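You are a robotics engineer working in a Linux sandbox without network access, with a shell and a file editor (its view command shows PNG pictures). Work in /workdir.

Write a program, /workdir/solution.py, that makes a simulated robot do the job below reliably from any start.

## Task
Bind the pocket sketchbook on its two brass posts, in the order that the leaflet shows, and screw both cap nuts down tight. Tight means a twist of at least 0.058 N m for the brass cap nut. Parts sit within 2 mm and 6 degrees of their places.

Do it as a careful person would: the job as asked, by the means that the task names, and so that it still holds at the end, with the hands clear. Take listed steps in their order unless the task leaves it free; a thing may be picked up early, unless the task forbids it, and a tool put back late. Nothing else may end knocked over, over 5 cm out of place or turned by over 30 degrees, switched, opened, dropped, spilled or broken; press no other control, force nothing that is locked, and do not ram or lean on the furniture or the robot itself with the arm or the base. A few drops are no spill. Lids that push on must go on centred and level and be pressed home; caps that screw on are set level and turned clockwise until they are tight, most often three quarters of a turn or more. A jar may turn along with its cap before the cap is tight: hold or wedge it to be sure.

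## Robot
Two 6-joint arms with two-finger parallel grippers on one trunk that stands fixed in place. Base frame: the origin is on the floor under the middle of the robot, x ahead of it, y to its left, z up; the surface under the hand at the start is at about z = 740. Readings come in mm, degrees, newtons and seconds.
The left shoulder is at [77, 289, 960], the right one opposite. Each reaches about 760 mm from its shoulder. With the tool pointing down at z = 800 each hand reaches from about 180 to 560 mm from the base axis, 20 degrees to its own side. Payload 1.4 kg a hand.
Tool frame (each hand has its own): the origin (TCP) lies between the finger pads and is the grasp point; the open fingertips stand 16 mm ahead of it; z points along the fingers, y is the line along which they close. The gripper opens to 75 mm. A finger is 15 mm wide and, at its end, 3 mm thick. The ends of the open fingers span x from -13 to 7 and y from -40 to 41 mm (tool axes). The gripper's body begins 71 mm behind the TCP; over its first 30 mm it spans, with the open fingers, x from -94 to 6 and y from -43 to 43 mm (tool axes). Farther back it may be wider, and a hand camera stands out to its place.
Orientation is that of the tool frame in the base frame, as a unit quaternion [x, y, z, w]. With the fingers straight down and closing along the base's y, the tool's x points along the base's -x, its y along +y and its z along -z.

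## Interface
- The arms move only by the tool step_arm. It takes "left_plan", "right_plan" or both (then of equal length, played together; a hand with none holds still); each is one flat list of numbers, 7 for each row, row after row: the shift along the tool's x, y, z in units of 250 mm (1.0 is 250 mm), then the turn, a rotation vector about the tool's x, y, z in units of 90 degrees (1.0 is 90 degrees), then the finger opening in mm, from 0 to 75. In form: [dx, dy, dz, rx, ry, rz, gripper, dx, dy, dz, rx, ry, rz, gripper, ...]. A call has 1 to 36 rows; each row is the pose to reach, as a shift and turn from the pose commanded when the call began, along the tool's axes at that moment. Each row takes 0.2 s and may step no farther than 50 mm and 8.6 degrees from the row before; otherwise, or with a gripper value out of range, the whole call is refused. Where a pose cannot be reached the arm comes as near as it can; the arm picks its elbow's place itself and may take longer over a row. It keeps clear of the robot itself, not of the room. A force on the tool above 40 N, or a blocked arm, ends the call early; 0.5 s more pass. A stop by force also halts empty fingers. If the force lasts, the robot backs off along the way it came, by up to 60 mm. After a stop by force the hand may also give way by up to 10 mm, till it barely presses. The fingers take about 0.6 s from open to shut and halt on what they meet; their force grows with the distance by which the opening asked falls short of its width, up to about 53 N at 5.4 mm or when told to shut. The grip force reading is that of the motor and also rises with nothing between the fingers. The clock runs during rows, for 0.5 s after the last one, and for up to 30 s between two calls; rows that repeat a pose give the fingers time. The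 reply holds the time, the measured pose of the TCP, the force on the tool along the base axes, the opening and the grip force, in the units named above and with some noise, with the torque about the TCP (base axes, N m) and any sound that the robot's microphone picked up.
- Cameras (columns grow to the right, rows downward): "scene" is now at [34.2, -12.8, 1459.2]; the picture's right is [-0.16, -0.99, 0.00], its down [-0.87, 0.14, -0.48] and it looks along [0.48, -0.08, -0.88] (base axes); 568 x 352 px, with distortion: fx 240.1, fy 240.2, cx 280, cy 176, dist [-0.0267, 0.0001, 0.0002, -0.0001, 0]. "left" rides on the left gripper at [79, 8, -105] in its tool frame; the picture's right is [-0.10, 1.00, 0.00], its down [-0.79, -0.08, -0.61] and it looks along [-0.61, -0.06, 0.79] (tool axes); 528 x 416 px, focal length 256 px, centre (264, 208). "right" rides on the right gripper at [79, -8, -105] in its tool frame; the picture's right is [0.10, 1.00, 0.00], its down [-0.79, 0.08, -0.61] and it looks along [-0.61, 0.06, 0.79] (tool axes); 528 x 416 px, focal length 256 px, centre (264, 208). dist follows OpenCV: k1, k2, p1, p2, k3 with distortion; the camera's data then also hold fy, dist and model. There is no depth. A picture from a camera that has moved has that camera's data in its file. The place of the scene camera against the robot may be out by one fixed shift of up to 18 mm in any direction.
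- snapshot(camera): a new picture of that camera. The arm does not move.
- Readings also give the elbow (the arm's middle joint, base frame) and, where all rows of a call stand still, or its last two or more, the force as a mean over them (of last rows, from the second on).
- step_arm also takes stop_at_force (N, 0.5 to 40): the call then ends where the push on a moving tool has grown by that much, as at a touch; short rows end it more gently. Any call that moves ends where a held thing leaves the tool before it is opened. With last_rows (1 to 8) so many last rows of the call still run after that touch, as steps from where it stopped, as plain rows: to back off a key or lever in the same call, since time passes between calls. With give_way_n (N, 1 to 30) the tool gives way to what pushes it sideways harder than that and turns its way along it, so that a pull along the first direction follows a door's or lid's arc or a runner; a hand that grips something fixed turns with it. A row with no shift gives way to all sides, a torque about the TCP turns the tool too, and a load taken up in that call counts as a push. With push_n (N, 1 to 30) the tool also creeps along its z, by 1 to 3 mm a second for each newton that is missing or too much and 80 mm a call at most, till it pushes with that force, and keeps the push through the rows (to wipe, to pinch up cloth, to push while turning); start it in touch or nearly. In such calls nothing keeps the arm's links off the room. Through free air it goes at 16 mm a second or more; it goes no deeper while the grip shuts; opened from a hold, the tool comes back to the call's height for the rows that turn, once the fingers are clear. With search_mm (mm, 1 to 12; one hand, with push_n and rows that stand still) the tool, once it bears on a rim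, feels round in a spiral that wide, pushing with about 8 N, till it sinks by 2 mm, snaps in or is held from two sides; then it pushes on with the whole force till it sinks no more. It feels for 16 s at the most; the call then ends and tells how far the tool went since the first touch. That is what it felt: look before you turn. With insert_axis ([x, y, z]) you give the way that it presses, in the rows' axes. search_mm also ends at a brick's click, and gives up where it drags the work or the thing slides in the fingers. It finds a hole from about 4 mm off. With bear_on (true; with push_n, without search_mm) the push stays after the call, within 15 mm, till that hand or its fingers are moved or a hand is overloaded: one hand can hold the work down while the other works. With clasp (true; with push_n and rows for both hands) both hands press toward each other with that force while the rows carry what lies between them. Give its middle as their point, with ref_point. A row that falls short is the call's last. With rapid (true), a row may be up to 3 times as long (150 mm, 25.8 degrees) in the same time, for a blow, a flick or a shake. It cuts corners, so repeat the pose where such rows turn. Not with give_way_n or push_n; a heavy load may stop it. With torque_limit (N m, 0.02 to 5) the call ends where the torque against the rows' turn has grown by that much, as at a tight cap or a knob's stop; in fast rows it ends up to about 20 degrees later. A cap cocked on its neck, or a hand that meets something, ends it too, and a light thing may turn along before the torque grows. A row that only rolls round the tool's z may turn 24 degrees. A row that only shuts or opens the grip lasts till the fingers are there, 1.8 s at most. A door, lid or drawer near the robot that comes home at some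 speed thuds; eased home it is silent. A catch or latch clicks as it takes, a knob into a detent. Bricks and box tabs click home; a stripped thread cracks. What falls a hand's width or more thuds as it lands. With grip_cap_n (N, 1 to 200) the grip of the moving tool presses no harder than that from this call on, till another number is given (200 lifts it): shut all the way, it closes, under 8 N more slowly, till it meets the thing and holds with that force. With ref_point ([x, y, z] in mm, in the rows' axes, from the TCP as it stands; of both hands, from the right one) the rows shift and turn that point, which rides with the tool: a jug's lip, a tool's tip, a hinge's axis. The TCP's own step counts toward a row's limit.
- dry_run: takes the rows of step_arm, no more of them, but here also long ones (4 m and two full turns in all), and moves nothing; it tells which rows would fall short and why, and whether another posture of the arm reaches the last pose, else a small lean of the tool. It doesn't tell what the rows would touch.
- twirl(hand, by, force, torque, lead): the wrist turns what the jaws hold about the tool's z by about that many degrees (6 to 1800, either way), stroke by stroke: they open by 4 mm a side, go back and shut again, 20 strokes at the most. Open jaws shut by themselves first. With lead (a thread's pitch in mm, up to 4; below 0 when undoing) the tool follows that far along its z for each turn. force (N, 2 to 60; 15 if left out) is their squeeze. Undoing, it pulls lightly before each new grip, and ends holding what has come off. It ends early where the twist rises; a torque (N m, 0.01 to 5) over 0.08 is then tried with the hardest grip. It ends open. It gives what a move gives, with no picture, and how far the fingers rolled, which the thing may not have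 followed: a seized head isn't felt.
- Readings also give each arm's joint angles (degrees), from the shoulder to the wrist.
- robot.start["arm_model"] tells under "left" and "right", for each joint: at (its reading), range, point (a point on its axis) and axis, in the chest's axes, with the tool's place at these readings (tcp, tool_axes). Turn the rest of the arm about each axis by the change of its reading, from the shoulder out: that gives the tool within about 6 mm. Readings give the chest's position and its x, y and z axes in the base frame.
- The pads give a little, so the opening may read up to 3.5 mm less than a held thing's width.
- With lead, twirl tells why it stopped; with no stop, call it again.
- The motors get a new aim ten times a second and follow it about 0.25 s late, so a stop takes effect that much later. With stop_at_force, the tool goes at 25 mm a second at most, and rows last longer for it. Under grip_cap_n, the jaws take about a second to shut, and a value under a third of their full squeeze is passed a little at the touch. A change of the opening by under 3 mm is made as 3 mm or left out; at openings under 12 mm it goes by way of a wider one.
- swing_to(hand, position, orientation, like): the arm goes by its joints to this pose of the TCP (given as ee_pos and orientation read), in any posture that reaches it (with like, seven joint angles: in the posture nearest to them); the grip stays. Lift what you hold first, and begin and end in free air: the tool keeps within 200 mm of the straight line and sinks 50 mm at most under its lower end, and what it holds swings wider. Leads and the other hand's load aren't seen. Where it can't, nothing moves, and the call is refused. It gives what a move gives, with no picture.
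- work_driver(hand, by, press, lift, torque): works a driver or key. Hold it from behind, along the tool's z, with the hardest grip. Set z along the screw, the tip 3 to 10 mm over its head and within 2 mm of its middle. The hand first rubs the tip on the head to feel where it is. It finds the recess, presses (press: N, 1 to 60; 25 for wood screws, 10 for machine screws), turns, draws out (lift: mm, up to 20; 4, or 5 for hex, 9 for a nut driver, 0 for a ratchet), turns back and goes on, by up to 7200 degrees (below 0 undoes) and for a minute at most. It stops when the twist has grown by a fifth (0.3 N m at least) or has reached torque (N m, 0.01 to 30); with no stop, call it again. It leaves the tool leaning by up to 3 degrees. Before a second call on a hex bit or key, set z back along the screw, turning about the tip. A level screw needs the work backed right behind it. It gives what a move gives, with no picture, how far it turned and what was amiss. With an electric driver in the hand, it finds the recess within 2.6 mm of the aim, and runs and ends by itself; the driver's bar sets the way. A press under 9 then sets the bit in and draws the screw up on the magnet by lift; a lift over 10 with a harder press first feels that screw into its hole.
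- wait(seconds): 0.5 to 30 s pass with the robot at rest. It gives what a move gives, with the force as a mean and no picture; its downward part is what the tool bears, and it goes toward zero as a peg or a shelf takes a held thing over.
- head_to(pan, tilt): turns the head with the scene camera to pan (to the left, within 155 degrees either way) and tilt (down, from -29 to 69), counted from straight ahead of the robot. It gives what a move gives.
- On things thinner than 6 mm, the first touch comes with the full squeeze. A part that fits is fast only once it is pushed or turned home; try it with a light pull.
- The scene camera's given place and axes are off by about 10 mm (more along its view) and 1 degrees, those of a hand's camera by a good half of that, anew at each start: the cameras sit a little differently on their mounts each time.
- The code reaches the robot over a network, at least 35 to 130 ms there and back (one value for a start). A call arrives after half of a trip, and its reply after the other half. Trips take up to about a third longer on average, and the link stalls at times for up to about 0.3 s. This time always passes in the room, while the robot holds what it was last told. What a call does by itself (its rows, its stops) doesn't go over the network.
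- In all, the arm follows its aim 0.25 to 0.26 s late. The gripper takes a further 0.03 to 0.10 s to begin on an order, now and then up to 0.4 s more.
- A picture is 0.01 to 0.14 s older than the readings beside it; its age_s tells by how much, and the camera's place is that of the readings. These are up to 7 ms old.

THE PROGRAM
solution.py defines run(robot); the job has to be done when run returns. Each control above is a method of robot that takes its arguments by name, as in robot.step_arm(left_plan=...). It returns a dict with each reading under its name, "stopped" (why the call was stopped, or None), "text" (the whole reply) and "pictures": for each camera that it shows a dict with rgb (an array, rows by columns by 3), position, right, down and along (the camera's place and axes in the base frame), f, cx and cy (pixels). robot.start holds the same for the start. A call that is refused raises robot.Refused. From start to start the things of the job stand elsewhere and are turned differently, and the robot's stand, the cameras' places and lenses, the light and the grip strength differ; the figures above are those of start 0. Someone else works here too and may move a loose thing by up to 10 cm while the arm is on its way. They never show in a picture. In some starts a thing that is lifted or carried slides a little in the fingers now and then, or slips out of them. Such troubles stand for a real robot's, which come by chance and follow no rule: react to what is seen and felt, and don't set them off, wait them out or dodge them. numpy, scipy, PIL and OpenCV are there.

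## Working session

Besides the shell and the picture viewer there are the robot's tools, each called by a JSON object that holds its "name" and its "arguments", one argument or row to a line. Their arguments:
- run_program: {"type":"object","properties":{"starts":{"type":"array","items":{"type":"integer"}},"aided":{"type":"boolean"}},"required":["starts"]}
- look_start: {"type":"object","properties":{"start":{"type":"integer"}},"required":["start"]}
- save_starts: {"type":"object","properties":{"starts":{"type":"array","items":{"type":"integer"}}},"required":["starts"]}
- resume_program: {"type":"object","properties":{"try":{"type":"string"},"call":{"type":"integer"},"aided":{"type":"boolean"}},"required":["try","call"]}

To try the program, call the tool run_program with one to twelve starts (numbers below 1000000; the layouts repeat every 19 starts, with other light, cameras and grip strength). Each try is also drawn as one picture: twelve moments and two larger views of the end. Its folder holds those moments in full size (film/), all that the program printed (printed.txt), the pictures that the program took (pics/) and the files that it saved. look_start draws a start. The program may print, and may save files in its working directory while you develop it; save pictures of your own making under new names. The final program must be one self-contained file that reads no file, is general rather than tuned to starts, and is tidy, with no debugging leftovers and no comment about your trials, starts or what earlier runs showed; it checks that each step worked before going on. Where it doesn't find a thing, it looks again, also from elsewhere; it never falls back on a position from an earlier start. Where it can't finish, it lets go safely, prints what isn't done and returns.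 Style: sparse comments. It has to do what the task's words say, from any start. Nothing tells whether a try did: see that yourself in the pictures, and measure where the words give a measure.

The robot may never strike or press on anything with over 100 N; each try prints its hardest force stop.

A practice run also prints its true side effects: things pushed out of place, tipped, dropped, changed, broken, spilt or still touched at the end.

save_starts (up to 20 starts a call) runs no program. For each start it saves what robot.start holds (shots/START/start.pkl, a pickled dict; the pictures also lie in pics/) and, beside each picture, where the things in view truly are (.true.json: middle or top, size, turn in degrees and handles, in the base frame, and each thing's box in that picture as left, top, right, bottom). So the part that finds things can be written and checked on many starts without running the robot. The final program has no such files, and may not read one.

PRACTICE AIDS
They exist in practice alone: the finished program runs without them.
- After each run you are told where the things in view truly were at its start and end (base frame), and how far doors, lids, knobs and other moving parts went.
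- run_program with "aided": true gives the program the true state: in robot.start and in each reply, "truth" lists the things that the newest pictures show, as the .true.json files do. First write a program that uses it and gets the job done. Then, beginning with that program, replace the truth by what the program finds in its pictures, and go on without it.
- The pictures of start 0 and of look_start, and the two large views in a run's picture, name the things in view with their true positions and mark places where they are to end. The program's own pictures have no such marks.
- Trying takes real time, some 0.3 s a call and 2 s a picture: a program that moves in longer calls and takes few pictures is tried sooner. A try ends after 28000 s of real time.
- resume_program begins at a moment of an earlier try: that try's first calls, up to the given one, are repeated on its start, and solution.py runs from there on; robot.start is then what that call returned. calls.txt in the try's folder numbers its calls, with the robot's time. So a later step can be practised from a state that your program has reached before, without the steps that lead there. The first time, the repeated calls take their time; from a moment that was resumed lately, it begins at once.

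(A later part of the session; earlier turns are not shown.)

```bash
cd /workdir && cat dev/p3_arm.py dev/p4_table.py
```

```text
from p2_plates import *  # dev
# ---------------------------------------------------------------- an arm with its camera

DOWN = turn(y=180)
FRICTION = np.array([.17, .34, .24, .22, .2, .17])
SWING = np.array([.9, 1.2, -1, 1.2, .7, .7])
# Corners of a finger's outline in the tool frame, y counted outward from its pad.
FINGER = np.array([(5.6, .1, 16), (6.5, 2.6, 16), (6.7, 7.45, -11.5), (7, 21.2, -45), (-6.8, -.1, 14.1), (-49.6, 2, -36)])
FINGER_ROOT = np.array([(7, 0, -62), (7, 27, -62), (-70, 0, -62)])
BODY = np.array([(x, y, z) for x in (8, -94) for y in (-75, 75) for z in (-56, -75)], float)

HAND = np.array([(0, 0, 10), (85, 0, -110), (-44, 0, -110), (-44, 0, -200)], float)
NUDGES = sorted(((d, a) for d in range(-80, 81, 10) for a in range(0, 21, 5)), key=lambda n: abs(n[0]) + 3 * n[1])


class Trouble(Exception):
    """A step did not work out."""


def finger_outline(opening):
    rows = []
    for s in (-1, 1):
        V = (FINGER + (0, opening / 2, 0)) * (1, s, 1)
        for a, b, out, step in ((0, 1, (1, 0, 1), .8), (1, 2, (0, s, 0), 2.8), (2, 3, (0, s, 0), 3),
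                                (0, 4, (0, -s, 0), 3), (4, 5, (0, -s, 0), 4)):
            rows.append(line(V[a], V[b], out, step))
    return np.vstack(rows)


def hand_pose(x, y, z, yaw=0, lean=0):
    """Tool pose with the fingers down, leaning away from the camera's side."""
    return flat(x, y, z, yaw) @ turn(y=-lean) @ DOWN


class Link:
    """The robot and its latest readings."""

    def __init__(self, robot):
        self.robot, self.now = robot, robot.start

    def call(self, name, **args):
        reply = getattr(self.robot, name)(**args)
        if 'left_ee_pos' in reply:
            self.now = reply
        return reply

    def openings(self):
        return np.array([self.now['left_opening'], self.now['right_opening']])


class Arm:
    def __init__(self, link, side):
        self.link, self.side, self.sign = link, side, 1 if side == 'left' else -1
        start = link.robot.start
        model = start['arm_model'][side]
        chest = frame(np.array(start['chest axes']).T, start['chest position'])
        base, shoulder, _, elbow, pitch, sway, roll = apply(chest, model['point'])
        tool = chest @ frame(np.array(model['tool_axes']).T, model['tcp'])
        wrist = roll + tool[:3, 2] * ((sway - roll) @ tool[:3, 2])
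        self.base, self.offset = np.r_[base[:2], shoulder[2]], norm((shoulder - base)[:2])
        self.links = norm(elbow - shoulder), norm(pitch - elbow), norm(wrist - pitch)
        self.wrist = apply(inv(tool), wrist)
        self.slack, self.trail, self.strokes = np.zeros(6), -.7 * np.sign(SWING) * FRICTION, 0
        self.lack = np.zeros(6)
        self.grip = min(75., self.read('opening'))
        self.mount = inv(self.reading()) @ View(start['pictures'][side]).given
        self.eye = self.mount
        self.aim, self.halt, self.load, self.held = self.reading(), None, None, None
        self.samples, self.gains = [], None
        self.calibrated = self.holding_down = False

    def read(self, name):
        return self.link.now[f'{self.side}_{name}']

    def holds(self):
        return self.load is not None and abs(self.read('opening') - self.load.width) < 4.5

    def reading(self):
        return frame(Rotation.from_quat(self.read('orientation')).as_matrix(), self.read('ee_pos'))

    # Joints: azimuth, upper arm's rise, elbow bend, wrist bend, wrist sway, roll.
    def joints(self, M):
        a, b, c = self.links
        w = apply(M, self.wrist) - self.base
        azimuth = np.degrees(np.arctan2(w[1], w[0]))
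        R = rot((0, 0, -azimuth)) @ M[:3, :3] @ DOWN[:3, :3]
        lean, sway, roll = -np.arctan2(R[0, 2], R[2, 2]), -np.arcsin(R[1, 2]), np.arctan2(R[1, 0], R[1, 1])
        r, z = np.hypot(w[0], w[1]) - self.offset - c * np.sin(lean), w[2] + c * np.cos(lean)
        bend = np.arccos(np.clip((r * r + z * z - a * a - b * b) / (2 * a * b), -1, 1))
        rise = np.arctan2(z, r) + np.arctan2(b * np.sin(bend), a + b * np.cos(bend))
        return np.r_[azimuth, np.degrees([rise, bend, rise - bend - lean + np.pi / 2, sway, roll])]

    def forward(self, q):
        a, b, c = self.links
        angles = np.radians([q[1], q[1] - q[2], q[1] - q[2] - q[3]])
        w = (self.offset + np.cos(angles) @ self.links, 0, np.sin(angles) @ self.links)
        lean = q[1] - q[2] - q[3] + 90
        return (flat(*self.base, q[0]) @ shift(*w) @ turn(y=-lean) @ turn(x=q[4]) @ turn(z=q[5]) @ DOWN
                @ shift(*-self.wrist))

    def room(self, M):
        """About the degrees left to the nearest joint limit, or to the robot's own stand."""
        q = self.joints(M)
        tip, camera, body, wrist = apply(M, HAND)
        clear = min(tip[0] - 205, body[0] - 230, wrist[0] - 205, max(camera[0] - 186, camera[2] - 860),
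                    norm((camera - self.base)[:2]) - 80)
        return min(q[2] - 14, 152 - q[2], 100 - q[3], 75 - abs(q[4]), 116 - abs(q[5]), clear / 1.5)

    def access(self, M):
        return min(self.room(M), self.room(M @ shift(z=-30)))

    def reachable(self, M):
        """This pose, or the nearest one that the arm can take."""
        out = unit((M[:3, 3] - self.base) * (1, 1, 0))
        near = (frame(rot(a * np.cross(out, UP)) @ M[:3, :3], M[:3, 3] + d * out) for d, a in NUDGES)
        return next((N for N in near if self.room(N) > 0), M)

    def azimuth(self, X):
        return np.degrees(np.arctan2(X[1] - self.base[1], X[0] - self.base[0]))

    # The true tool is tilted and lies higher or lower than read; level things in the pictures tell by how much.
    def error_basis(self, q):
        M = self.forward(q)
        columns = []
        for j in range(1, 5):
            N = self.forward(q + np.eye(6)[j])
            columns.append(np.r_[rotvec(N @ inv(M))[:2], N[2, 3] - M[2, 3]])
        stretch = (norm(M[:2, 3] - self.base[:2]) - 400) / 200
        columns = [k * c for k, c in zip((.8, .8, 2, 2), columns)] + [.5 * stretch * c for c in columns[:3]]
        columns += [.7 * np.r_[M[:2, k], 0] for k in (0, 1)] + [(.3, 0, 0), (0, .3, 0), (0, 0, 3)]
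        return np.array(columns).T

    def covariance(self, a, b):
        gap = norm((a[0] - b[0]) / (40, 20, 30, 25, 15, 40))
        return a[1] @ b[1].T + np.diag([.4, .4, 1.2]) ** 2 * np.exp(-gap)

    def learn(self, q, tilt, height, noise):
        """Take in a measured error of the corrected pose at these joint angles."""
        sample = (q, self.error_basis(q), self.error(q) + np.r_[tilt, height], np.array([.25, .25, .8]) * noise)
        self.samples = [s for s in self.samples if norm(s[0] - q) > 5][-39:] + [sample]
        K = np.block([[self.covariance(a, b) for b in self.samples] for a in self.samples])
        K += np.diag(np.concatenate([s[3] for s in self.samples]) ** 2)
        self.gains = np.linalg.solve(K, np.concatenate([s[2] for s in self.samples]))

    def error(self, q):
        if not self.samples:
            return np.zeros(3)
        here = q, self.error_basis(q)
        return np.hstack([self.covariance(here, s) for s in self.samples]) @ self.gains

    def corrected(self, M, sense=1):
        e = sense * self.error(self.joints(M))
        return frame(rot((e[0], e[1], 0)) @ M[:3, :3], M[:3, 3] + e[2] * UP)

    def pose(self):
        return self.corrected(self.reading())

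    def look(self):
        view = View(self.link.call('snapshot', camera=self.side)['pictures'][self.side])
        view.tool = frame(view.given[:3, :3] @ self.mount[:3, :3].T, self.read('ee_pos'))
        view.pose = self.corrected(view.tool) @ self.eye
        for s in (-1, 1):
            V = (np.vstack([FINGER, FINGER_ROOT]) + (0, self.read('opening') / 2, 0)) * (1, s, 1)
            for part in (V[[0, 1, 2, 4, 5]], V[2:]):
                view.cover(view.hidden, apply(inv(self.eye), part), 3)
        view.cover(view.hidden, apply(inv(self.eye), BODY), 3)
        REC(self, view)  # dev
        return view

    def level_by(self, view, *faces):
        """Correct the true pose by level faces, each a camera-frame pose and a known height."""
        tool = view.pose @ inv(self.eye)
        poses = [(view.pose @ M, height) for M, height in faces]
        normal = unit(np.median([W[:3, 2] for W, _ in poses], 0))
        rise = np.median([height + (tool - W)[:3, 3] @ normal for W, height in poses]) - tool[2, 3]
        tilt = np.degrees(np.cross(normal, UP))[:2]
        LOG('  level', self.side, tilt, rise, 'had', self.error(self.joints(view.tool)))  # dev
        self.learn(self.joints(view.tool), tilt, rise, (min(norm(M[:3, 3]) for M, _ in faces) / 150) ** 1.5)
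        view.pose = self.corrected(view.tool) @ self.eye

    def calibrate(self, view):
        """Find the camera's true place on the hand from the outline of the open fingers; gives a new picture."""
        view.hidden[:] = 0
        model, nominal = finger_outline(self.read('opening')), inv(self.mount)
        M = view.align([shift(z=z) @ nominal for z in range(-21, 22, 3)], model, 34, darker=True)
        M, found = view.fit(M, model, 5, (6, 6, 6, .4, .4, .4), prior=nominal)
        LOG('calibrate', self.side, share(found), twist(M @ self.mount))  # dev
        if share(found) > .86:
            self.eye, self.calibrated = inv(M), True
        return self.look()

    def step(self, poses, **options):
        """Command these poses, a row each; tells whether all were run."""
        self.halt, alarms = None, 0
        while poses and not self.halt:
            count = len(poses) if len(poses) <= 30 else 24
            plan, openings = [], self.link.openings()
            for M in poses[:count]:
                d = twist(inv(self.aim) @ M)
                plan += [*d[:3] / 250, *d[3:] / 90, self.grip]
            reply = self.link.call('step_arm', **{f'{self.side}_plan': [float(v) for v in plan]}, **options)
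            self.halt = reply['stopped'] or next((v for k, v in reply.items() if 'out of reach' in k), None)
            self.aim = self.reading() if self.halt else poses[count - 1]
            if self.halt: LOG('  HALT', self.halt, openings, self.link.openings())  # dev
            # One layer of a clamped stack may lose touch with a pad while the grip still holds.
            if 'left the tool' in str(self.halt) and abs(self.link.openings() - openings).max() < 2 and alarms < 6:
                self.halt, alarms = None, alarms + 1
                count = np.argmin([norm(twist(inv(self.aim) @ M)) for M in poses[:count]])
            poses = poses[count:]
        self.slack = np.clip(self.joints(self.aim) - self.joints(self.reading()), -2.2 * FRICTION, 2.2 * FRICTION)
        return not self.halt

    def run(self, poses, **options):
        if not self.step(poses, **options):
            raise Trouble(f'the {self.side} arm was stopped: {self.halt}')

    def move(self, goal, speed=30., **options):
        """Move the true tool to a pose, leading each joint by its friction; speed is in mm a row."""
        q0, q1 = self.joints(self.reading()), self.joints(self.corrected(goal, -1))
        lead = np.where(abs(q1 - q0) > .04, np.sign(q1 - q0) * FRICTION, self.slack)
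        qa, qb = q0 + self.slack, q1 + lead
        A, B = self.forward(qa), self.forward(qb)
        size = max(norm(B[:3, 3] - A[:3, 3]) / speed, norm(rotvec(inv(A) @ B)) / 5.5, abs(qb - qa)[5] / 6.5)
        n = int(size) + 1
        marks = np.r_[.3 / n, np.arange(1, n) / n, 1 - np.array([.45, .15, 0, 0]) / n]
        self.aim = A
        return self.step([frame(self.forward(qa + t * (qb - qa))[:3, :3], A[:3, 3] + t * (B - A)[:3, 3])
                          for t in marks], **options)

    def go(self, goal, speed=30., within=4.):
        """Move through free air and make sure of getting there."""
        for _ in range(3):
            self.move(goal, speed)
            if self.halt and self.link.now['stopped']:
                raise Trouble(f'the {self.side} arm was stopped: {self.halt}')
            miss = twist(inv(goal) @ self.pose())
            if norm(miss[:3]) + norm(miss[3:]) < within:
                return
        if norm(miss[:3]) + norm(miss[3:]) > within + 6:
            raise Trouble(f'the {self.side} arm does not reach its goal')

    def stroke(self, goal, size=1.):
        """Come down slowly on a pose, each joint always from the same side, and learn how far they trail."""
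        q = self.joints(self.corrected(goal, -1))
        self.strokes = self.strokes * (norm(q - self.joints(self.reading())) < 12)
        start, q = self.joints(self.aim), q + self.trail
        top = q + size * SWING
        n = int(max(abs(top - start).max() / 2.5, 1)) + 1
        rows = [start + (top - start) * k / n for k in range(1, n + 1)]
        rows += [q + t * size * SWING for t in (1, .7, .45, .25, .1, .04, 0, 0)]
        self.run([self.forward(row) for row in rows])
        self.strokes = min(self.strokes + 1, 4)
        self.trail += (np.clip(q - self.joints(self.reading()), -.9, .9) - self.trail) / (self.strokes + .3)

    def plunge(self, start, depth, **options):
        """After a stroke, go on from this pose straight down, a millimetre a row."""
        first = self.forward(self.joints(self.corrected(start, -1)) + self.trail)
        return self.step([shift(z=-d) @ first for d in (*np.linspace(1, depth, int(depth)), depth, depth)], **options)

    def follow(self, poses, opening, **options):
        """Set the fingers, then keep the true tool on a path that begins where it is."""
        q = np.array([self.joints(self.corrected(M, -1)) for M in poses])
        rows = list(q + self.lack + FRICTION * np.tanh(np.gradient(q, axis=0) / .08))
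        pause = [self.aim] * (opening != self.grip) * (1 if opening else 2)
        self.grip = opening
        self.run(pause + [self.forward(row) for row in rows + rows[-1:]], **options)
        if opening:
            self.lack += .5 * np.clip(q[-1] - self.joints(self.reading()), -.6, .6)

    def fingers(self, opening, force=None):
        self.grip = opening
        self.step([self.aim] * (3 if force else 1), **({'grip_cap_n': force} if force else {}))
        return self.read('opening')
from p3_arm import *  # dev
# ---------------------------------------------------------------- what lies where

BOARD_SIZE, BOARD_LEAD, CELL = (300., 250.), 33., 4.


def corners(M, x0, x1, half):
    return apply(M, [(x0, -half, 0), (x1, -half, 0), (x1, half, 0), (x0, half, 0)])[:, :2]


class Table:
    """World poses of the plates, places of the loose nuts, and how far the nut on each post has been turned."""

    def __init__(self):
        self.stack, self.places, self.nuts = [BACK], {}, []
        self.boards, self.ribs, self.known = [], [], []
        self.seen, self.spots = [], []
        self.turns, self.tight = {}, set()

    def height(self):
        return TABLE + sum(plate.thick for plate in self.stack)

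    def book(self):
        return levelled(self.places[BACK], self.height())

    def bare(self):
        return [side for side in (1, -1) if side not in self.turns]

    def nut(self, side):
        """Where the nut on a post should be by now, in the book's frame."""
        sunk = np.inf if side in self.tight else PITCH * self.turns[side] / 360
        return np.array([0, side * POST_Y, max(NUT_START - sunk, NUT_HALF)])

    def heads(self, M):
        """Outline of what stands over the book at this camera-frame pose: bare posts and nuts."""
        nuts = [nut_outline(M @ shift(*X)) + np.r_[X, [0] * 6] for X in map(self.nut, self.turns)]
        return np.vstack([posts(POST_TOP - self.height(), self.bare())(M)] + nuts)

    def loose(self):
        return [plate for plate in ORDER if plate not in self.stack]

    def middle(self, plate):
        return apply(self.places[plate], (plate.mid, 0, 0))

    def on_board(self, X, margin=0.):
        return any((abs(apply(inv(B), X)[:2]) < np.array(BOARD_SIZE) / 2 + margin).all() for B in self.boards)

    def floor(self, X):
        return BOARD if self.on_board(X) else TABLE

    def rest(self, plate, W):
        """Height of the face of a plate that lies flat at this pose."""
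        X = apply(W, (plate.mid, 0, 0))
        if plate is self.stack[-1]:
            return self.height()
        if not self.boards or any(norm((X - M[:3, 3])[:2]) < 30 for M in self.ribs) and X[2] - plate.thick > RIBS - 7:
            return RIBS + plate.thick
        return self.floor(X) + plate.thick

    def absorb(self, arm, view):
        """Note all that a picture from high up shows."""
        centre = view.on_level((view.centre[0], view.centre[1] - 70), RIBS)[:2]
        found = []
        for plate in self.stack[-1:] + self.loose():
            z = self.height() if plate in self.stack else RIBS + plate.thick - 6 * bool(self.boards)
            for quality, M, way in spot(view, plate, (*centre, z), 270, leaning=bool(self.boards)):
                found.append((quality * (.3 + .7 * looks_like(plate, view, M)), plate, M, way, quality))
        flat_ones = [(M, self.rest(plate, view.pose @ M)) for score, plate, M, _, quality in found
                     if quality > .88 and score > .6 and norm(M[:3, 3]) < 480]
        if flat_ones and not self.boards:
            arm.level_by(view, *flat_ones)
        for score, plate, M, way, _ in found:
            NOTE(view, 'seen', M=M, rows=plate.model)  # dev
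            near = 1 / (1 + (norm(apply(M, (plate.mid, 0, 0))) / 450) ** 4)
            self.seen.append((score * near, score, plate, view.pose @ M, way))
        self.spots += [(score / (1 + (norm(X - view.pose[:3, 3]) / 520) ** 4), X, id(view)) for score, X in brass_spots(view)]

    def resolve(self):
        """Share the sightings out among the plates; tells whether all were found."""
        plates, groups = self.stack[-1:] + self.loose(), []
        for sighting in sorted(self.seen, key=lambda s: -s[0]):
            X = apply(sighting[3], (sighting[2].mid, 0, 0))
            group = min(groups, key=lambda g: norm((g[0] - X)[:2]), default=None)
            if group and norm((group[0] - X)[:2]) < 45:
                group[1].append(sighting)
            elif abs(X[2] - RIBS) < 40 and abs(X[1]) < 560 and X[0] < 680:
                groups.append((X, [sighting]))
        votes = np.array([[sum(s[0] for s in members if s[2] is plate) for plate in plates]
                          for _, members in groups]).reshape(-1, len(plates))
        merit = votes / (votes.max(1, keepdims=True) + .3)
        missing = set(plates)
        for i, j in zip(*linear_sum_assignment(-merit)):
            if merit[i, j] > .25:
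                plate = plates[j]
                LOG('  found', plate.name, groups[i][0].round(), merit[i, j])  # dev
                members = [s for s in groups[i][1] if s[2] is plate]
                W = members[0][3]
                if sum(s[0] * s[4] * (s[3][:3, 0] @ W[:3, 0]) for s in members) < 0:
                    W = plate.reversed(W)
                self.put(plate, W)
                missing.remove(plate)
        if not missing and not self.boards:
            self.lay_boards()
        self.resolve_nuts()
        return not missing

    def put(self, plate, W):
        """Note a plate's pose; a layer of the book stays the way round that it was."""
        if plate in self.stack[1:] and W[:3, 0] @ self.places[BACK][:3, 0] < 0:
            W = plate.reversed(W)
        if plate in self.stack:
            self.places[BACK] = levelled(W, TABLE + BACK.thick)
        else:
            self.places[plate] = levelled(W, self.rest(plate, W))
        return W

    def lay_boards(self):
        """The parts lie side by side toward the far end of their two boards."""
        plates = sorted(ORDER, key=lambda plate: self.middle(plate)[1])
        for three in (plates[:3], plates[3:]):
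            yaw = np.median([wrap(2 * yaw_of(self.places[plate])) / 2 for plate in three])
            M = flat(*np.median([self.middle(plate) for plate in three], 0)[:2], BOARD, yaw)
            self.boards.append(M @ shift(-BOARD_LEAD))
            self.ribs += [M @ shift(y=y) for y in (-85, 0, 85)]
            self.known.append(corners(self.boards[-1], -BOARD_SIZE[0] / 2, BOARD_SIZE[0] / 2, BOARD_SIZE[1] / 2))
        self.known.append(corners(self.places[BACK], -HOLE_IN, BACK.end, BACK.width / 2))
        self.known = cv2.convexHull(np.vstack(self.known).astype(np.float32))

    def resolve_nuts(self):
        groups = []
        for score, X, source in sorted(self.spots, key=lambda s: -s[0]):
            group = next((g for g in groups if norm(g[1] - X) < 45 and source not in g[2]), None)
            if group:
                group[0] += score ** 3 / 2
                group[2].append(source)
            else:
                groups.append([score ** 3, X, [source]])
        for group in groups:
            X = group[1]
            if len(self.known):
                group[0] *= ramp(cv2.pointPolygonTest(self.known, tuple(X[:2]), True), -170, -60)
                group[0] *= ramp(max(B[0, 3] for B in self.boards) + 200 - X[0], 0, 70)
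            for plate, W in self.places.items():
                if (abs(apply(inv(W), X)[:2] - (plate.mid, 0)) < (plate.length / 2, plate.width / 2)).all():
                    group[0] *= .1
        groups.sort(key=lambda g: -g[0])
        LOG('nuts', *['%.2f@%d,%d' % (g[0], *g[1][:2]) for g in groups[:6]])  # dev
        self.nuts = [np.r_[X[:2], self.floor(X) + NUT_HALF] for score, X, _ in groups[:5] if score > .06]

    def relief(self, ignored):
        """Height map of everything but one thing, and the map of the ground known to be table."""
        z, known = np.full((400, 400), TABLE, np.float32), np.zeros((400, 400), np.uint8)
        shapes = [(corners(B, -BOARD_SIZE[0] / 2, BOARD_SIZE[0] / 2, BOARD_SIZE[1] / 2), BOARD) for B in self.boards]
        shapes += [(corners(M, -60, 60, 20), RIBS) for M in self.ribs]
        shapes += [(corners(W, -HOLE_IN, plate.box[:, 0].max(), plate.width / 2), POST_TOP + 9 if plate is BACK else W[2, 3])
                   for plate, W in self.places.items() if plate is not ignored]
        shapes += [(corners(shift(*X), -9, 9, 9), X[2] + NUT_R) for X in self.nuts[:2 - len(self.turns)] if X is not ignored]
        for shape, height in shapes:
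            cv2.fillConvexPoly(z, cells(shape), height)
        cv2.fillConvexPoly(known, cells(self.known), 1)
        return z, grown(known, 12)


def cells(points):
    return ((np.asarray(points)[..., :2] + (400, 800)) / CELL).round().astype(np.int32)


def grown(grid, margin):
    return cv2.dilate(grid, cv2.getStructuringElement(cv2.MORPH_ELLIPSE, (2 * int(margin / CELL) + 1,) * 2))


def under(grid, points):
    at = np.clip(cells(points), 0, 399)
    return grid[at[..., 1], at[..., 0]]
```

```bash
cd /workdir && cat dev/p5_binder.py
```

```text
from p4_table import *  # dev
# ---------------------------------------------------------------- stacking

STATIONS = ((270, 320, 950, 0, 0), (350, 300, 950, 0, 16), (330, 40, 930, 0, 16), (260, 60, 950, 0, 0))
MORE_STATIONS = ((330, 220, 900, -25, 8), (330, 380, 900, 0, 8), (400, 130, 900, -35, 20), (250, 200, 900, -20, 0))
BOOK_PLACE = flat(350, 0, TABLE + BACK.thick, 10)
CARRY, PLATE_FORCE = 828., 32.
PLAY = np.array([.5, .5, 0, 0, 0, 1.7])


def tip_drop(lean):
    """How far the fingertips reach under the TCP."""
    return max(FINGER[[0, 1, 4]] @ (np.sin(np.radians(lean)), 0, np.cos(np.radians(lean))))


def grasp(plate, x, yaw, lean, below):
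    """Tool pose in the plate's frame, with the fingertips this far below its underside."""
    return hand_pose(x, 0, tip_drop(lean) - plate.thick - below, yaw, lean)


class Stacker:
    def __init__(self, robot):
        self.link, self.table = Link(robot), Table()
        self.arms = [Arm(self.link, side) for side in ('left', 'right')]

    def other(self, arm):
        return self.arms[arm is self.arms[0]]

    def rise(self, arm):
        here = arm.pose()
        if here[2, 3] < CARRY - 5:
            arm.go(arm.reachable(shift(z=CARRY - here[2, 3]) @ here), 20, 10)

    def park(self, arm):
        home = hand_pose(230, arm.sign * 400, 930)
        if norm((home - arm.pose())[:3, 3]) > 20:
            self.rise(arm)
            arm.go(home, within=12)

    def travel(self, arm, goal, within=4.):
        """Go to a pose over the tops of the things, with the other arm out of the way."""
        if norm((goal - self.other(arm).pose())[:2, 3]) < 330 and not self.other(arm).holding_down:
            self.park(self.other(arm))
        here = arm.pose()
        if norm((goal - here)[:2, 3]) > 25 or abs(wrap(yaw_of(goal) - yaw_of(here))) > 12:
            self.rise(arm)
            if goal[2, 3] < CARRY - 5:
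                arm.go(arm.reachable(shift(z=CARRY - goal[2, 3]) @ goal), within=10)
        arm.go(goal, within=within)

    def survey(self):
        """Look the table over from above till every part is found."""
        table = self.table
        table.seen, table.spots = [], []
        for stations in (STATIONS, MORE_STATIONS):
            for arm in self.arms:
                self.park(self.other(arm))
                arm.grip = 75.
                for x, y, z, yaw, lean in stations:
                    self.travel(arm, hand_pose(x, arm.sign * y, z, arm.sign * yaw, lean), 10)
                    view = arm.look()
                    if not arm.calibrated:
                        view = arm.calibrate(view)
                    if arm.calibrated:
                        table.absorb(arm, view)
            if table.resolve() and all(arm.calibrated for arm in self.arms):
                return
        raise Trouble('not all the parts were found')

    def see(self, arm, plate, radius):
        """Measure a plate that lies in view; gives its pose as this arm has to take it."""
        table = self.table
        guess = table.book() if plate in table.stack else table.places[plate]
        view = arm.look()
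        quality, M, way = settle(view, plate, guess, radius)
        if quality < .75:
            found = spot(view, plate, apply(guess, (plate.mid, 0, 0)), 130, leaning=True)
            quality, M, way = max(found[:1] + [(quality, M, way)], key=lambda f: f[0])
        NOTE(view, 'see', M=M, rows=plate.model)  # dev
        LOG('see', plate.name, quality, way, twist(inv(guess) @ view.pose @ M))  # dev
        if quality < .6:
            raise Trouble(f'the {plate.name} is not where it was')
        W = view.pose @ M
        rest = table.rest(plate, W)
        if quality > .75 and tilt_of(W) < 4.5 and abs(apply(W, (plate.mid, 0, 0))[2] - rest) < 7:
            arm.level_by(view, (M, rest))
        return table.put(plate, view.pose @ M)

    def check_load(self, arm, view, radius=0):
        """Measure how the load sits in the fingers."""
        plate = arm.load
        if not arm.holds():
            raise Trouble(f'the {plate.name} has slipped out')
        if plate is NUT:
            return self.check_nut(arm, view, 2 if radius else .05)
        M, found = view.fit(arm.held, plate.model, 4, (2, 2, 2, 2, 3, 1))
        if radius or share(found) < .8:
            tries = [(M, found)]
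            for pitch in (0, -6, 6, -14, 14):
                pivot = shift(*apply(inv(arm.held) @ inv(arm.eye), (0, 0, 10)))
                poses = [arm.held @ pivot @ turn(y=pitch + d) @ inv(pivot) @ shift(x) for d in (-2, 2) for x in (-5, 0, 5)]
                tries.append(view.fit(view.align(poses, plate.model[::2], 10), plate.model, 4, (3, 3, 3, 3, 4, 1.5)))
                if share(tries[-1][1]) > .85:
                    break
            M, found = max(tries, key=lambda t: share(t[1]))
        NOTE(view, 'held', M=M, rows=plate.model, found=found)  # dev
        if radius or share(found) < .85 or norm(twist(inv(arm.held) @ M)) > .8: LOG('held', share(found), twist(inv(arm.held) @ M))  # dev
        if share(found) < .55:
            raise Trouble(f'the {plate.name} does not sit right in the fingers')
        arm.held = M

    @staticmethod
    def check_nut(arm, view, play):
        starts = [arm.held @ shift(x) for x in (0, -2.5, 2.5)]
        fits = [view.fit(M, nut_outline, 3, (3, .3, play, .1, .1, .1), plain=3) for M in starts]
        M, found = max(fits, key=lambda f: np.nansum(f[1]) - norm((f[0] - arm.held)[:3, 3]))
        NOTE(view, 'held', M=M, rows=nut_outline(M), found=found)  # dev
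        LOG('held nut', share(found), np.isfinite(found).sum(), (arm.eye @ M)[:3, 3], 'free', (arm.eye @ view.fit(M, nut_outline, 3, (9, .3, 9, .1, .1, .1), plain=3)[0])[:3, 3])  # dev
        if share(found) > .6:
            arm.held = M

    def pick(self, arm, plate, G):
        """Take a plate by its long edges; gives False if it lies elsewhere than planned."""
        W = planned = self.table.places[plate]
        top = self.table.stack[-1] if plate is BACK else plate
        lift = shift(z=self.table.height() - W[2, 3] if plate is BACK else 0)
        arm.grip = 75.
        for back, radius in ((75, 24), (30, 8)):
            self.travel(arm, arm.reachable(W @ lift @ G @ shift(z=-back)))
            W = self.see(arm, top, radius) @ inv(lift)
            moved = twist(inv(planned) @ W)
            if norm(moved[:2]) > 30 or abs(moved[5]) > 10:
                return False
        arm.go(W @ G @ shift(z=-12), 15, 3)
        arm.move(W @ G, 4)
        LOG('down', twist(inv(W @ G) @ arm.pose()), arm.read('wrist_force'))  # dev
        width = arm.fingers(0., PLATE_FORCE)
        LOG('width', width, arm.read('finger_force'))  # dev
        if abs(width - plate.width) > 4:
            raise Trouble(f'the fingers missed the {plate.name}')
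        arm.load, arm.held = plate, inv(arm.pose() @ arm.eye) @ W
        arm.go(arm.reachable(shift(z=25 if top is plate else 12) @ arm.pose()), 8, 8)
        if top is plate:
            self.check_load(arm, arm.look(), 10)
        return True

    @staticmethod
    def let_go(arm, opening=75.):
        arm.fingers(opening)
        arm.load = None
        arm.go(arm.reachable(arm.pose() @ shift(z=-45)), 10, 8)

    def set_down(self, arm, W):
        """Lay the load flat at this pose."""
        plate = arm.load
        G = arm.eye @ arm.held
        if plate is BACK and len(self.table.stack) > 1 and norm((arm.pose() @ G - W)[:2, 3]) < 200:
            arm.go(shift(z=14) @ W @ inv(G), 12)
        else:
            self.travel(arm, arm.reachable(shift(z=25) @ W @ inv(G)))
        if plate is not BACK or len(self.table.stack) == 1:
            self.check_load(arm, arm.look())
        G = arm.eye @ arm.held
        arm.move(shift(z=max(0, self.tips_below(arm) - 1.5)) @ W @ inv(G), 5)
        self.let_go(arm)
        self.table.places[plate] = W

    @staticmethod
    def tips_below(arm):
        """How far the fingertips reach under the load."""
        return -apply(inv(arm.eye @ arm.held), FINGER[[0, 4]])[:, 2].min() - arm.load.thick

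    # Grips and places

    def grips(self, plate, xs, yaws, leans):
        """The workable grips on a plate where it lies: (cost, arm, tool pose in the plate's frame)."""
        W = self.table.places[plate]
        relief = grown(self.table.relief(plate)[0], 4)
        bottom = W[2, 3] - plate.thick
        below = 3.5 if bottom > RIBS - 2 else 1.
        out = []
        for x in xs:
            blocked = max(0, under(relief, apply(W, [(x + dx, y, 0) for dx in (-8, 8) for y in (-40, 40)])).max() - bottom)
            for yaw in yaws:
                for lean in leans:
                    G = grasp(plate, x, yaw, lean, below)
                    for arm in self.arms:
                        room = arm.access(W @ G)
                        if room > 2:
                            out.append((min(blocked, 8) + 3 * ramp(room, 12, 2) + abs(lean - 6) / 8, arm, G))
        return sorted(out, key=lambda g: g[0])

    def threading_room(self, arm, W, G):
        return min(arm.room(W @ G), arm.room(self.table.book() @ shift(z=POST_TOP + 12 - self.table.height()) @ G))

    def free_places(self, plate):
        """Level poses with flat, empty ground under the plate and the fingers."""
        relief, known = self.table.relief(plate)
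        high, low = grown(relief, 12), -grown(-relief, 4)
        ground = np.array([(x, y, 0) for x in np.linspace(-80, 90, 15) for y in np.linspace(-36, 36, 7)])
        middles = np.array([(x, y, 0) for x in range(220, 600, 15) for y in range(-480, 481, 15)], float)
        middles = middles[under(known, middles) > 0]
        out = []
        for yaw in range(-180, 180, 10):
            points = middles[:, None] + ground @ rot((0, 0, yaw)).T
            z = under(high, points).max(1)
            free = (z <= BOARD) & (z == under(low, points).min(1)) & under(known, points).all(1)
            out += [flat(x, y, floor + plate.thick, yaw) @ shift(-plate.mid) for (x, y, _), floor in zip(middles[free], z[free])]
        return out

    def relocate(self, plate, badness, gain=0.):
        """Lay a plate down in the best place that one grip allows; gives False if none is better by this much."""
        bare = plate is not BACK or len(self.table.stack) == 1
        balance = 50 if plate is BACK and bare else plate.mid
        grips = self.grips(plate, (30, 50, 70, 90, 110, 135), (0, 180), range(-26, 31, 8) if bare else (-4, 6, 16))
        grips = [(cost + abs(G[0, 3] - balance) / 20, arm, G) for cost, arm, G in grips]
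        grips = sorted(grips, key=lambda g: g[0])[:40]
        limit, best = badness(self.table.places[plate]) - gain, (np.inf,)
        for bad, W in sorted(((badness(W), W) for W in self.free_places(plate)), key=lambda p: p[0]):
            for cost, arm, G in grips:
                if bad >= limit or bad + cost >= best[0]:
                    break
                if arm.access(W @ G) > 5:
                    best = bad + cost, arm, G, W
        if len(best) == 1:
            return False
        _, arm, G, W = best
        LOG('relocate', plate.name, best[0], arm.side, G[0, 3], twist(G @ DOWN)[3:], 'to', W[:3, 3], yaw_of(W))  # dev
        if self.pick(arm, plate, G):
            self.set_down(arm, W)
            self.see(arm, self.table.stack[-1] if plate is BACK else plate, 16)
        return True

    @staticmethod
    def book_badness(W):
        miss = twist(inv(BOOK_PLACE) @ W)
        return norm(miss[:2]) / 10 + abs(miss[5]) / 3

    def turning_badness(self, W):
        """How ill a plate at this pose can be taken from the side of its holes."""
        room = max(arm.room(W @ hand_pose(30, 0, 8, 0, 12)) for arm in self.arms)
        return max(0, 22 - room) / 2 + norm(W[:2, 3] - (380, 0)) / 400

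    # Threading

    def look_at_book(self, arm):
        """A picture, and its mask of all that hides the book."""
        view = arm.look()
        hidden = view.hidden.copy()
        if arm.load:
            self.check_load(arm, view)
            view.cover(hidden, apply(arm.held, arm.load.box), 2)
        return view, hidden

    def hide_nuts(self, view, M, hidden):
        hidden = hidden.copy()
        for side in self.table.turns:
            view.cover(hidden, apply(M, self.table.nut(side) + NUT_SHAPE), 3)
        return hidden

    def fit_book(self, arm, view, hidden, radius, tilt):
        """Fit the top of the stack and its posts or nuts to a picture: (quality, camera-frame pose)."""
        table = self.table
        top = table.stack[-1]
        outline = top.outline[top.outline[:, 0] < (100 if self.other(arm).holding_down else 200)]
        guess = inv(view.pose) @ table.book()
        marks = [outline[outline[:, 0] < 70][::2], table.heads(guess)]
        if inv(guess)[0, 3] < -40:
            layers = -np.cumsum([plate.thick for plate in table.stack[::-1]])
            marks += [line((-HOLE_IN, -24, z), (-HOLE_IN, 24, z), (-1, 0, 0), 6) for z in layers]
        weight = .3 if table.turns else .4 * ramp(POST_TOP - table.height(), 0, 20)
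        tries = []
        for yaw in (0, -4, 4, -8, 8):
            poses = [guess @ shift(z=z) @ turn(z=yaw) for z in (-6, -3, 0, 3, 6)]
            M = view.align(poses, np.vstack(marks), radius, hidden)
            rows = outline[view.sees(view.trace(M, outline)[0], self.hide_nuts(view, M, 0 * hidden))]
            M, found = view.fit(M, lambda N: np.vstack([rows, table.heads(N)]), 4, (4, 4, 4, tilt, tilt, 3),
                                hidden=hidden, plain=3)
            edges, tips = np.split(found, [len(rows)])
            tries.append(((1 - weight) * share(edges) + weight * share(tips if np.isfinite(tips).any() else edges), M))
            tries[-1] += (np.vstack([rows, table.heads(M)]), found, share(edges), share(tips))  # dev
            if tries[-1][0] > (.88 if radius > 10 else .8):
                break
        _t = max(tries, key=lambda t: t[0]); NOTE(view, 'book', M=_t[1], rows=_t[2], found=_t[3])  # dev
        LOG('book', _t[0], _t[4], _t[5], len(tries), twist(inv(guess) @ _t[1])); tries = [t[:2] for t in tries]  # dev
        return max(tries, key=lambda t: t[0])

    def find_book(self, arm, view, hidden, radius, tilt=.25):
        """Measure the book; gives its pose as this arm has to take it."""
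        table = self.table
        quality, M = self.fit_book(arm, view, hidden, radius, tilt)
        if quality < .6:
            raise Trouble('the book is not where it was')
        if quality > .75:
            arm.level_by(view, (M, table.height()))
        return table.put(table.stack[-1], view.pose @ M)

    def is_fast(self, arm, post):
        """Pull lightly: tells whether the post at this place of the book comes along with the held nut."""
        start, marks = arm.pose(), []
        for rise in (0, 7):
            arm.move(shift(z=rise) @ start, 3)
            view, hidden = self.look_at_book(arm)
            marks.append(view.pixels(apply(self.fit_book(arm, view, hidden, 14, 1.5)[1], post)))
        LOG('pull', marks[1] - marks[0], (arm.pose() - start)[:3, 3], arm.read('wrist_force'))  # dev
        if norm(marks[1] - marks[0]) > 3.5:
            return False
        arm.move(start, 3)
        return True

    def lower(self, arm, place, aside, nudges, depth):
        """Bring the load over the post tips, to this place in the book's frame, and down on them by this depth.
        Gives the gap reached and the tool's pose for a gap."""
        table, load = self.table, arm.load
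        top, height = table.stack[-1], POST_TOP - table.height()
        book, seat, nudge = table.book(), np.eye(4), 0

        def goal(gap):
            return book @ place @ shift(nudge, 0, height + gap + load.thick)

        def over(gap, x=0):
            return goal(gap) @ shift(x) @ inv(arm.eye @ arm.held)

        def track():
            nonlocal book
            view, hidden = self.look_at_book(arm)
            M = inv(view.pose) @ book @ seat
            hidden = hide_posts(view, M, height, self.hide_nuts(view, M, hidden))
            spread = (1.2, 1.5, .5, .15, .15, .5)
            fits = [view.fit(M, top.outline, 4, spread, hidden=hidden, plain=3)]
            if share(fits[0][1]) < .92:
                fits += [view.fit(M @ shift(*d), top.outline, 4, spread, hidden=hidden, plain=3)
                         for d in ((0, -2.5), (0, 2.5), (-1.5, -2), (1.5, -2), (-1.5, 2), (1.5, 2))]
            M, found = max(fits, key=lambda f: np.nansum(f[1]) - 2 * np.sum(f[1] == 0))
            NOTE(view, 'top', M=M, rows=top.outline, found=found)  # dev
            _d = twist(inv(book @ seat) @ view.pose @ M)[[0, 1, 2, 5]]  # dev
            book = view.pose @ M @ inv(seat)
            LOG('track', share(found), int(np.isfinite(found).sum()), _d, 'E', twist(inv(goal(0)) @ view.pose @ arm.held), arm.read('wrist_force'))  # dev
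            return twist(inv(goal(0)) @ view.pose @ arm.held)

        tilt = 1.5 if height > 25 else .25
        self.travel(arm, arm.reachable(over(45, aside / 2)))
        book = self.find_book(arm, *self.look_at_book(arm), 30, tilt)
        for nudge in nudges:
            arm.stroke(over(8 if aside else 15, aside))
            view, hidden = self.look_at_book(arm)
            book = self.find_book(arm, view, hidden, 8, tilt)
            M = inv(view.pose) @ book
            hidden = self.hide_nuts(view, M, hidden)
            T = view.fit(M, top.outline, 2.5, (1, 1, .2, .1, .1, 1), hidden=hide_posts(view, M, height, hidden.copy()), plain=3)[0]
            P = view.fit(T, posts(height), 2.5, (.4, .4, .05, .05, .05, 1.2), hidden=hidden, plain=3)[0]
            seat = untwist(np.clip(twist(inv(P) @ T), -PLAY, PLAY))
            book = view.pose @ T @ inv(seat)
            for k in range(6):
                arm.stroke(over(4.5))
                miss = track()
                if norm(miss[:2]) + .3 * abs(miss[5]) < (1.2 if k else .5) and abs(miss[2] - 4.5) < 2 and norm(miss[3:5]) < 1.5:
                    break
            arm.plunge(over(4.5), 10.5)
            gap = track()[2]
            table.put(top, book)
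            if gap < -depth or load is NUT and self.is_fast(arm, place[:3, 3]):
                return gap, over
            arm.stroke(over(8))
        raise Trouble(f'the {load.name} does not go on')

    def thread(self, arm):
        """Lower the held plate over both posts and lay it on the stack."""
        table, plate = self.table, arm.load
        gap, over = self.lower(arm, np.eye(4), 15, (0, 0, .7, -.7, 0), 2.5)
        rest = max(self.tips_below(arm), 0) + 4 - (POST_TOP - table.height())
        if gap > rest + 1:
            arm.plunge(over(gap), gap - rest)
        LOG('release', self.tips_below(arm), twist(inv(over(rest)) @ arm.pose()), arm.read('wrist_force'))  # dev
        table.stack.append(plate)
        del table.places[plate]
        self.let_go(arm)
        self.find_book(arm, *self.look_at_book(arm), 24, 1.5)

    def stack_next(self):
        """One step toward the next layer."""
        plate = self.table.loose()[0]
        if self.book_badness(self.table.places[BACK]) > 6 and self.relocate(BACK, self.book_badness, 3):
            return
        W = self.table.places[plate]
        grips = [g for g in self.grips(plate, (30,), (0,), (12, 19, 26)) if self.threading_room(g[1], W, g[2]) > 4]
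        if grips:
            _, arm, G = grips[0]
            if self.pick(arm, plate, G):
                self.thread(arm)
        elif not self.relocate(plate, self.turning_badness):
            raise Trouble(f'the {plate.name} cannot be reached')
```

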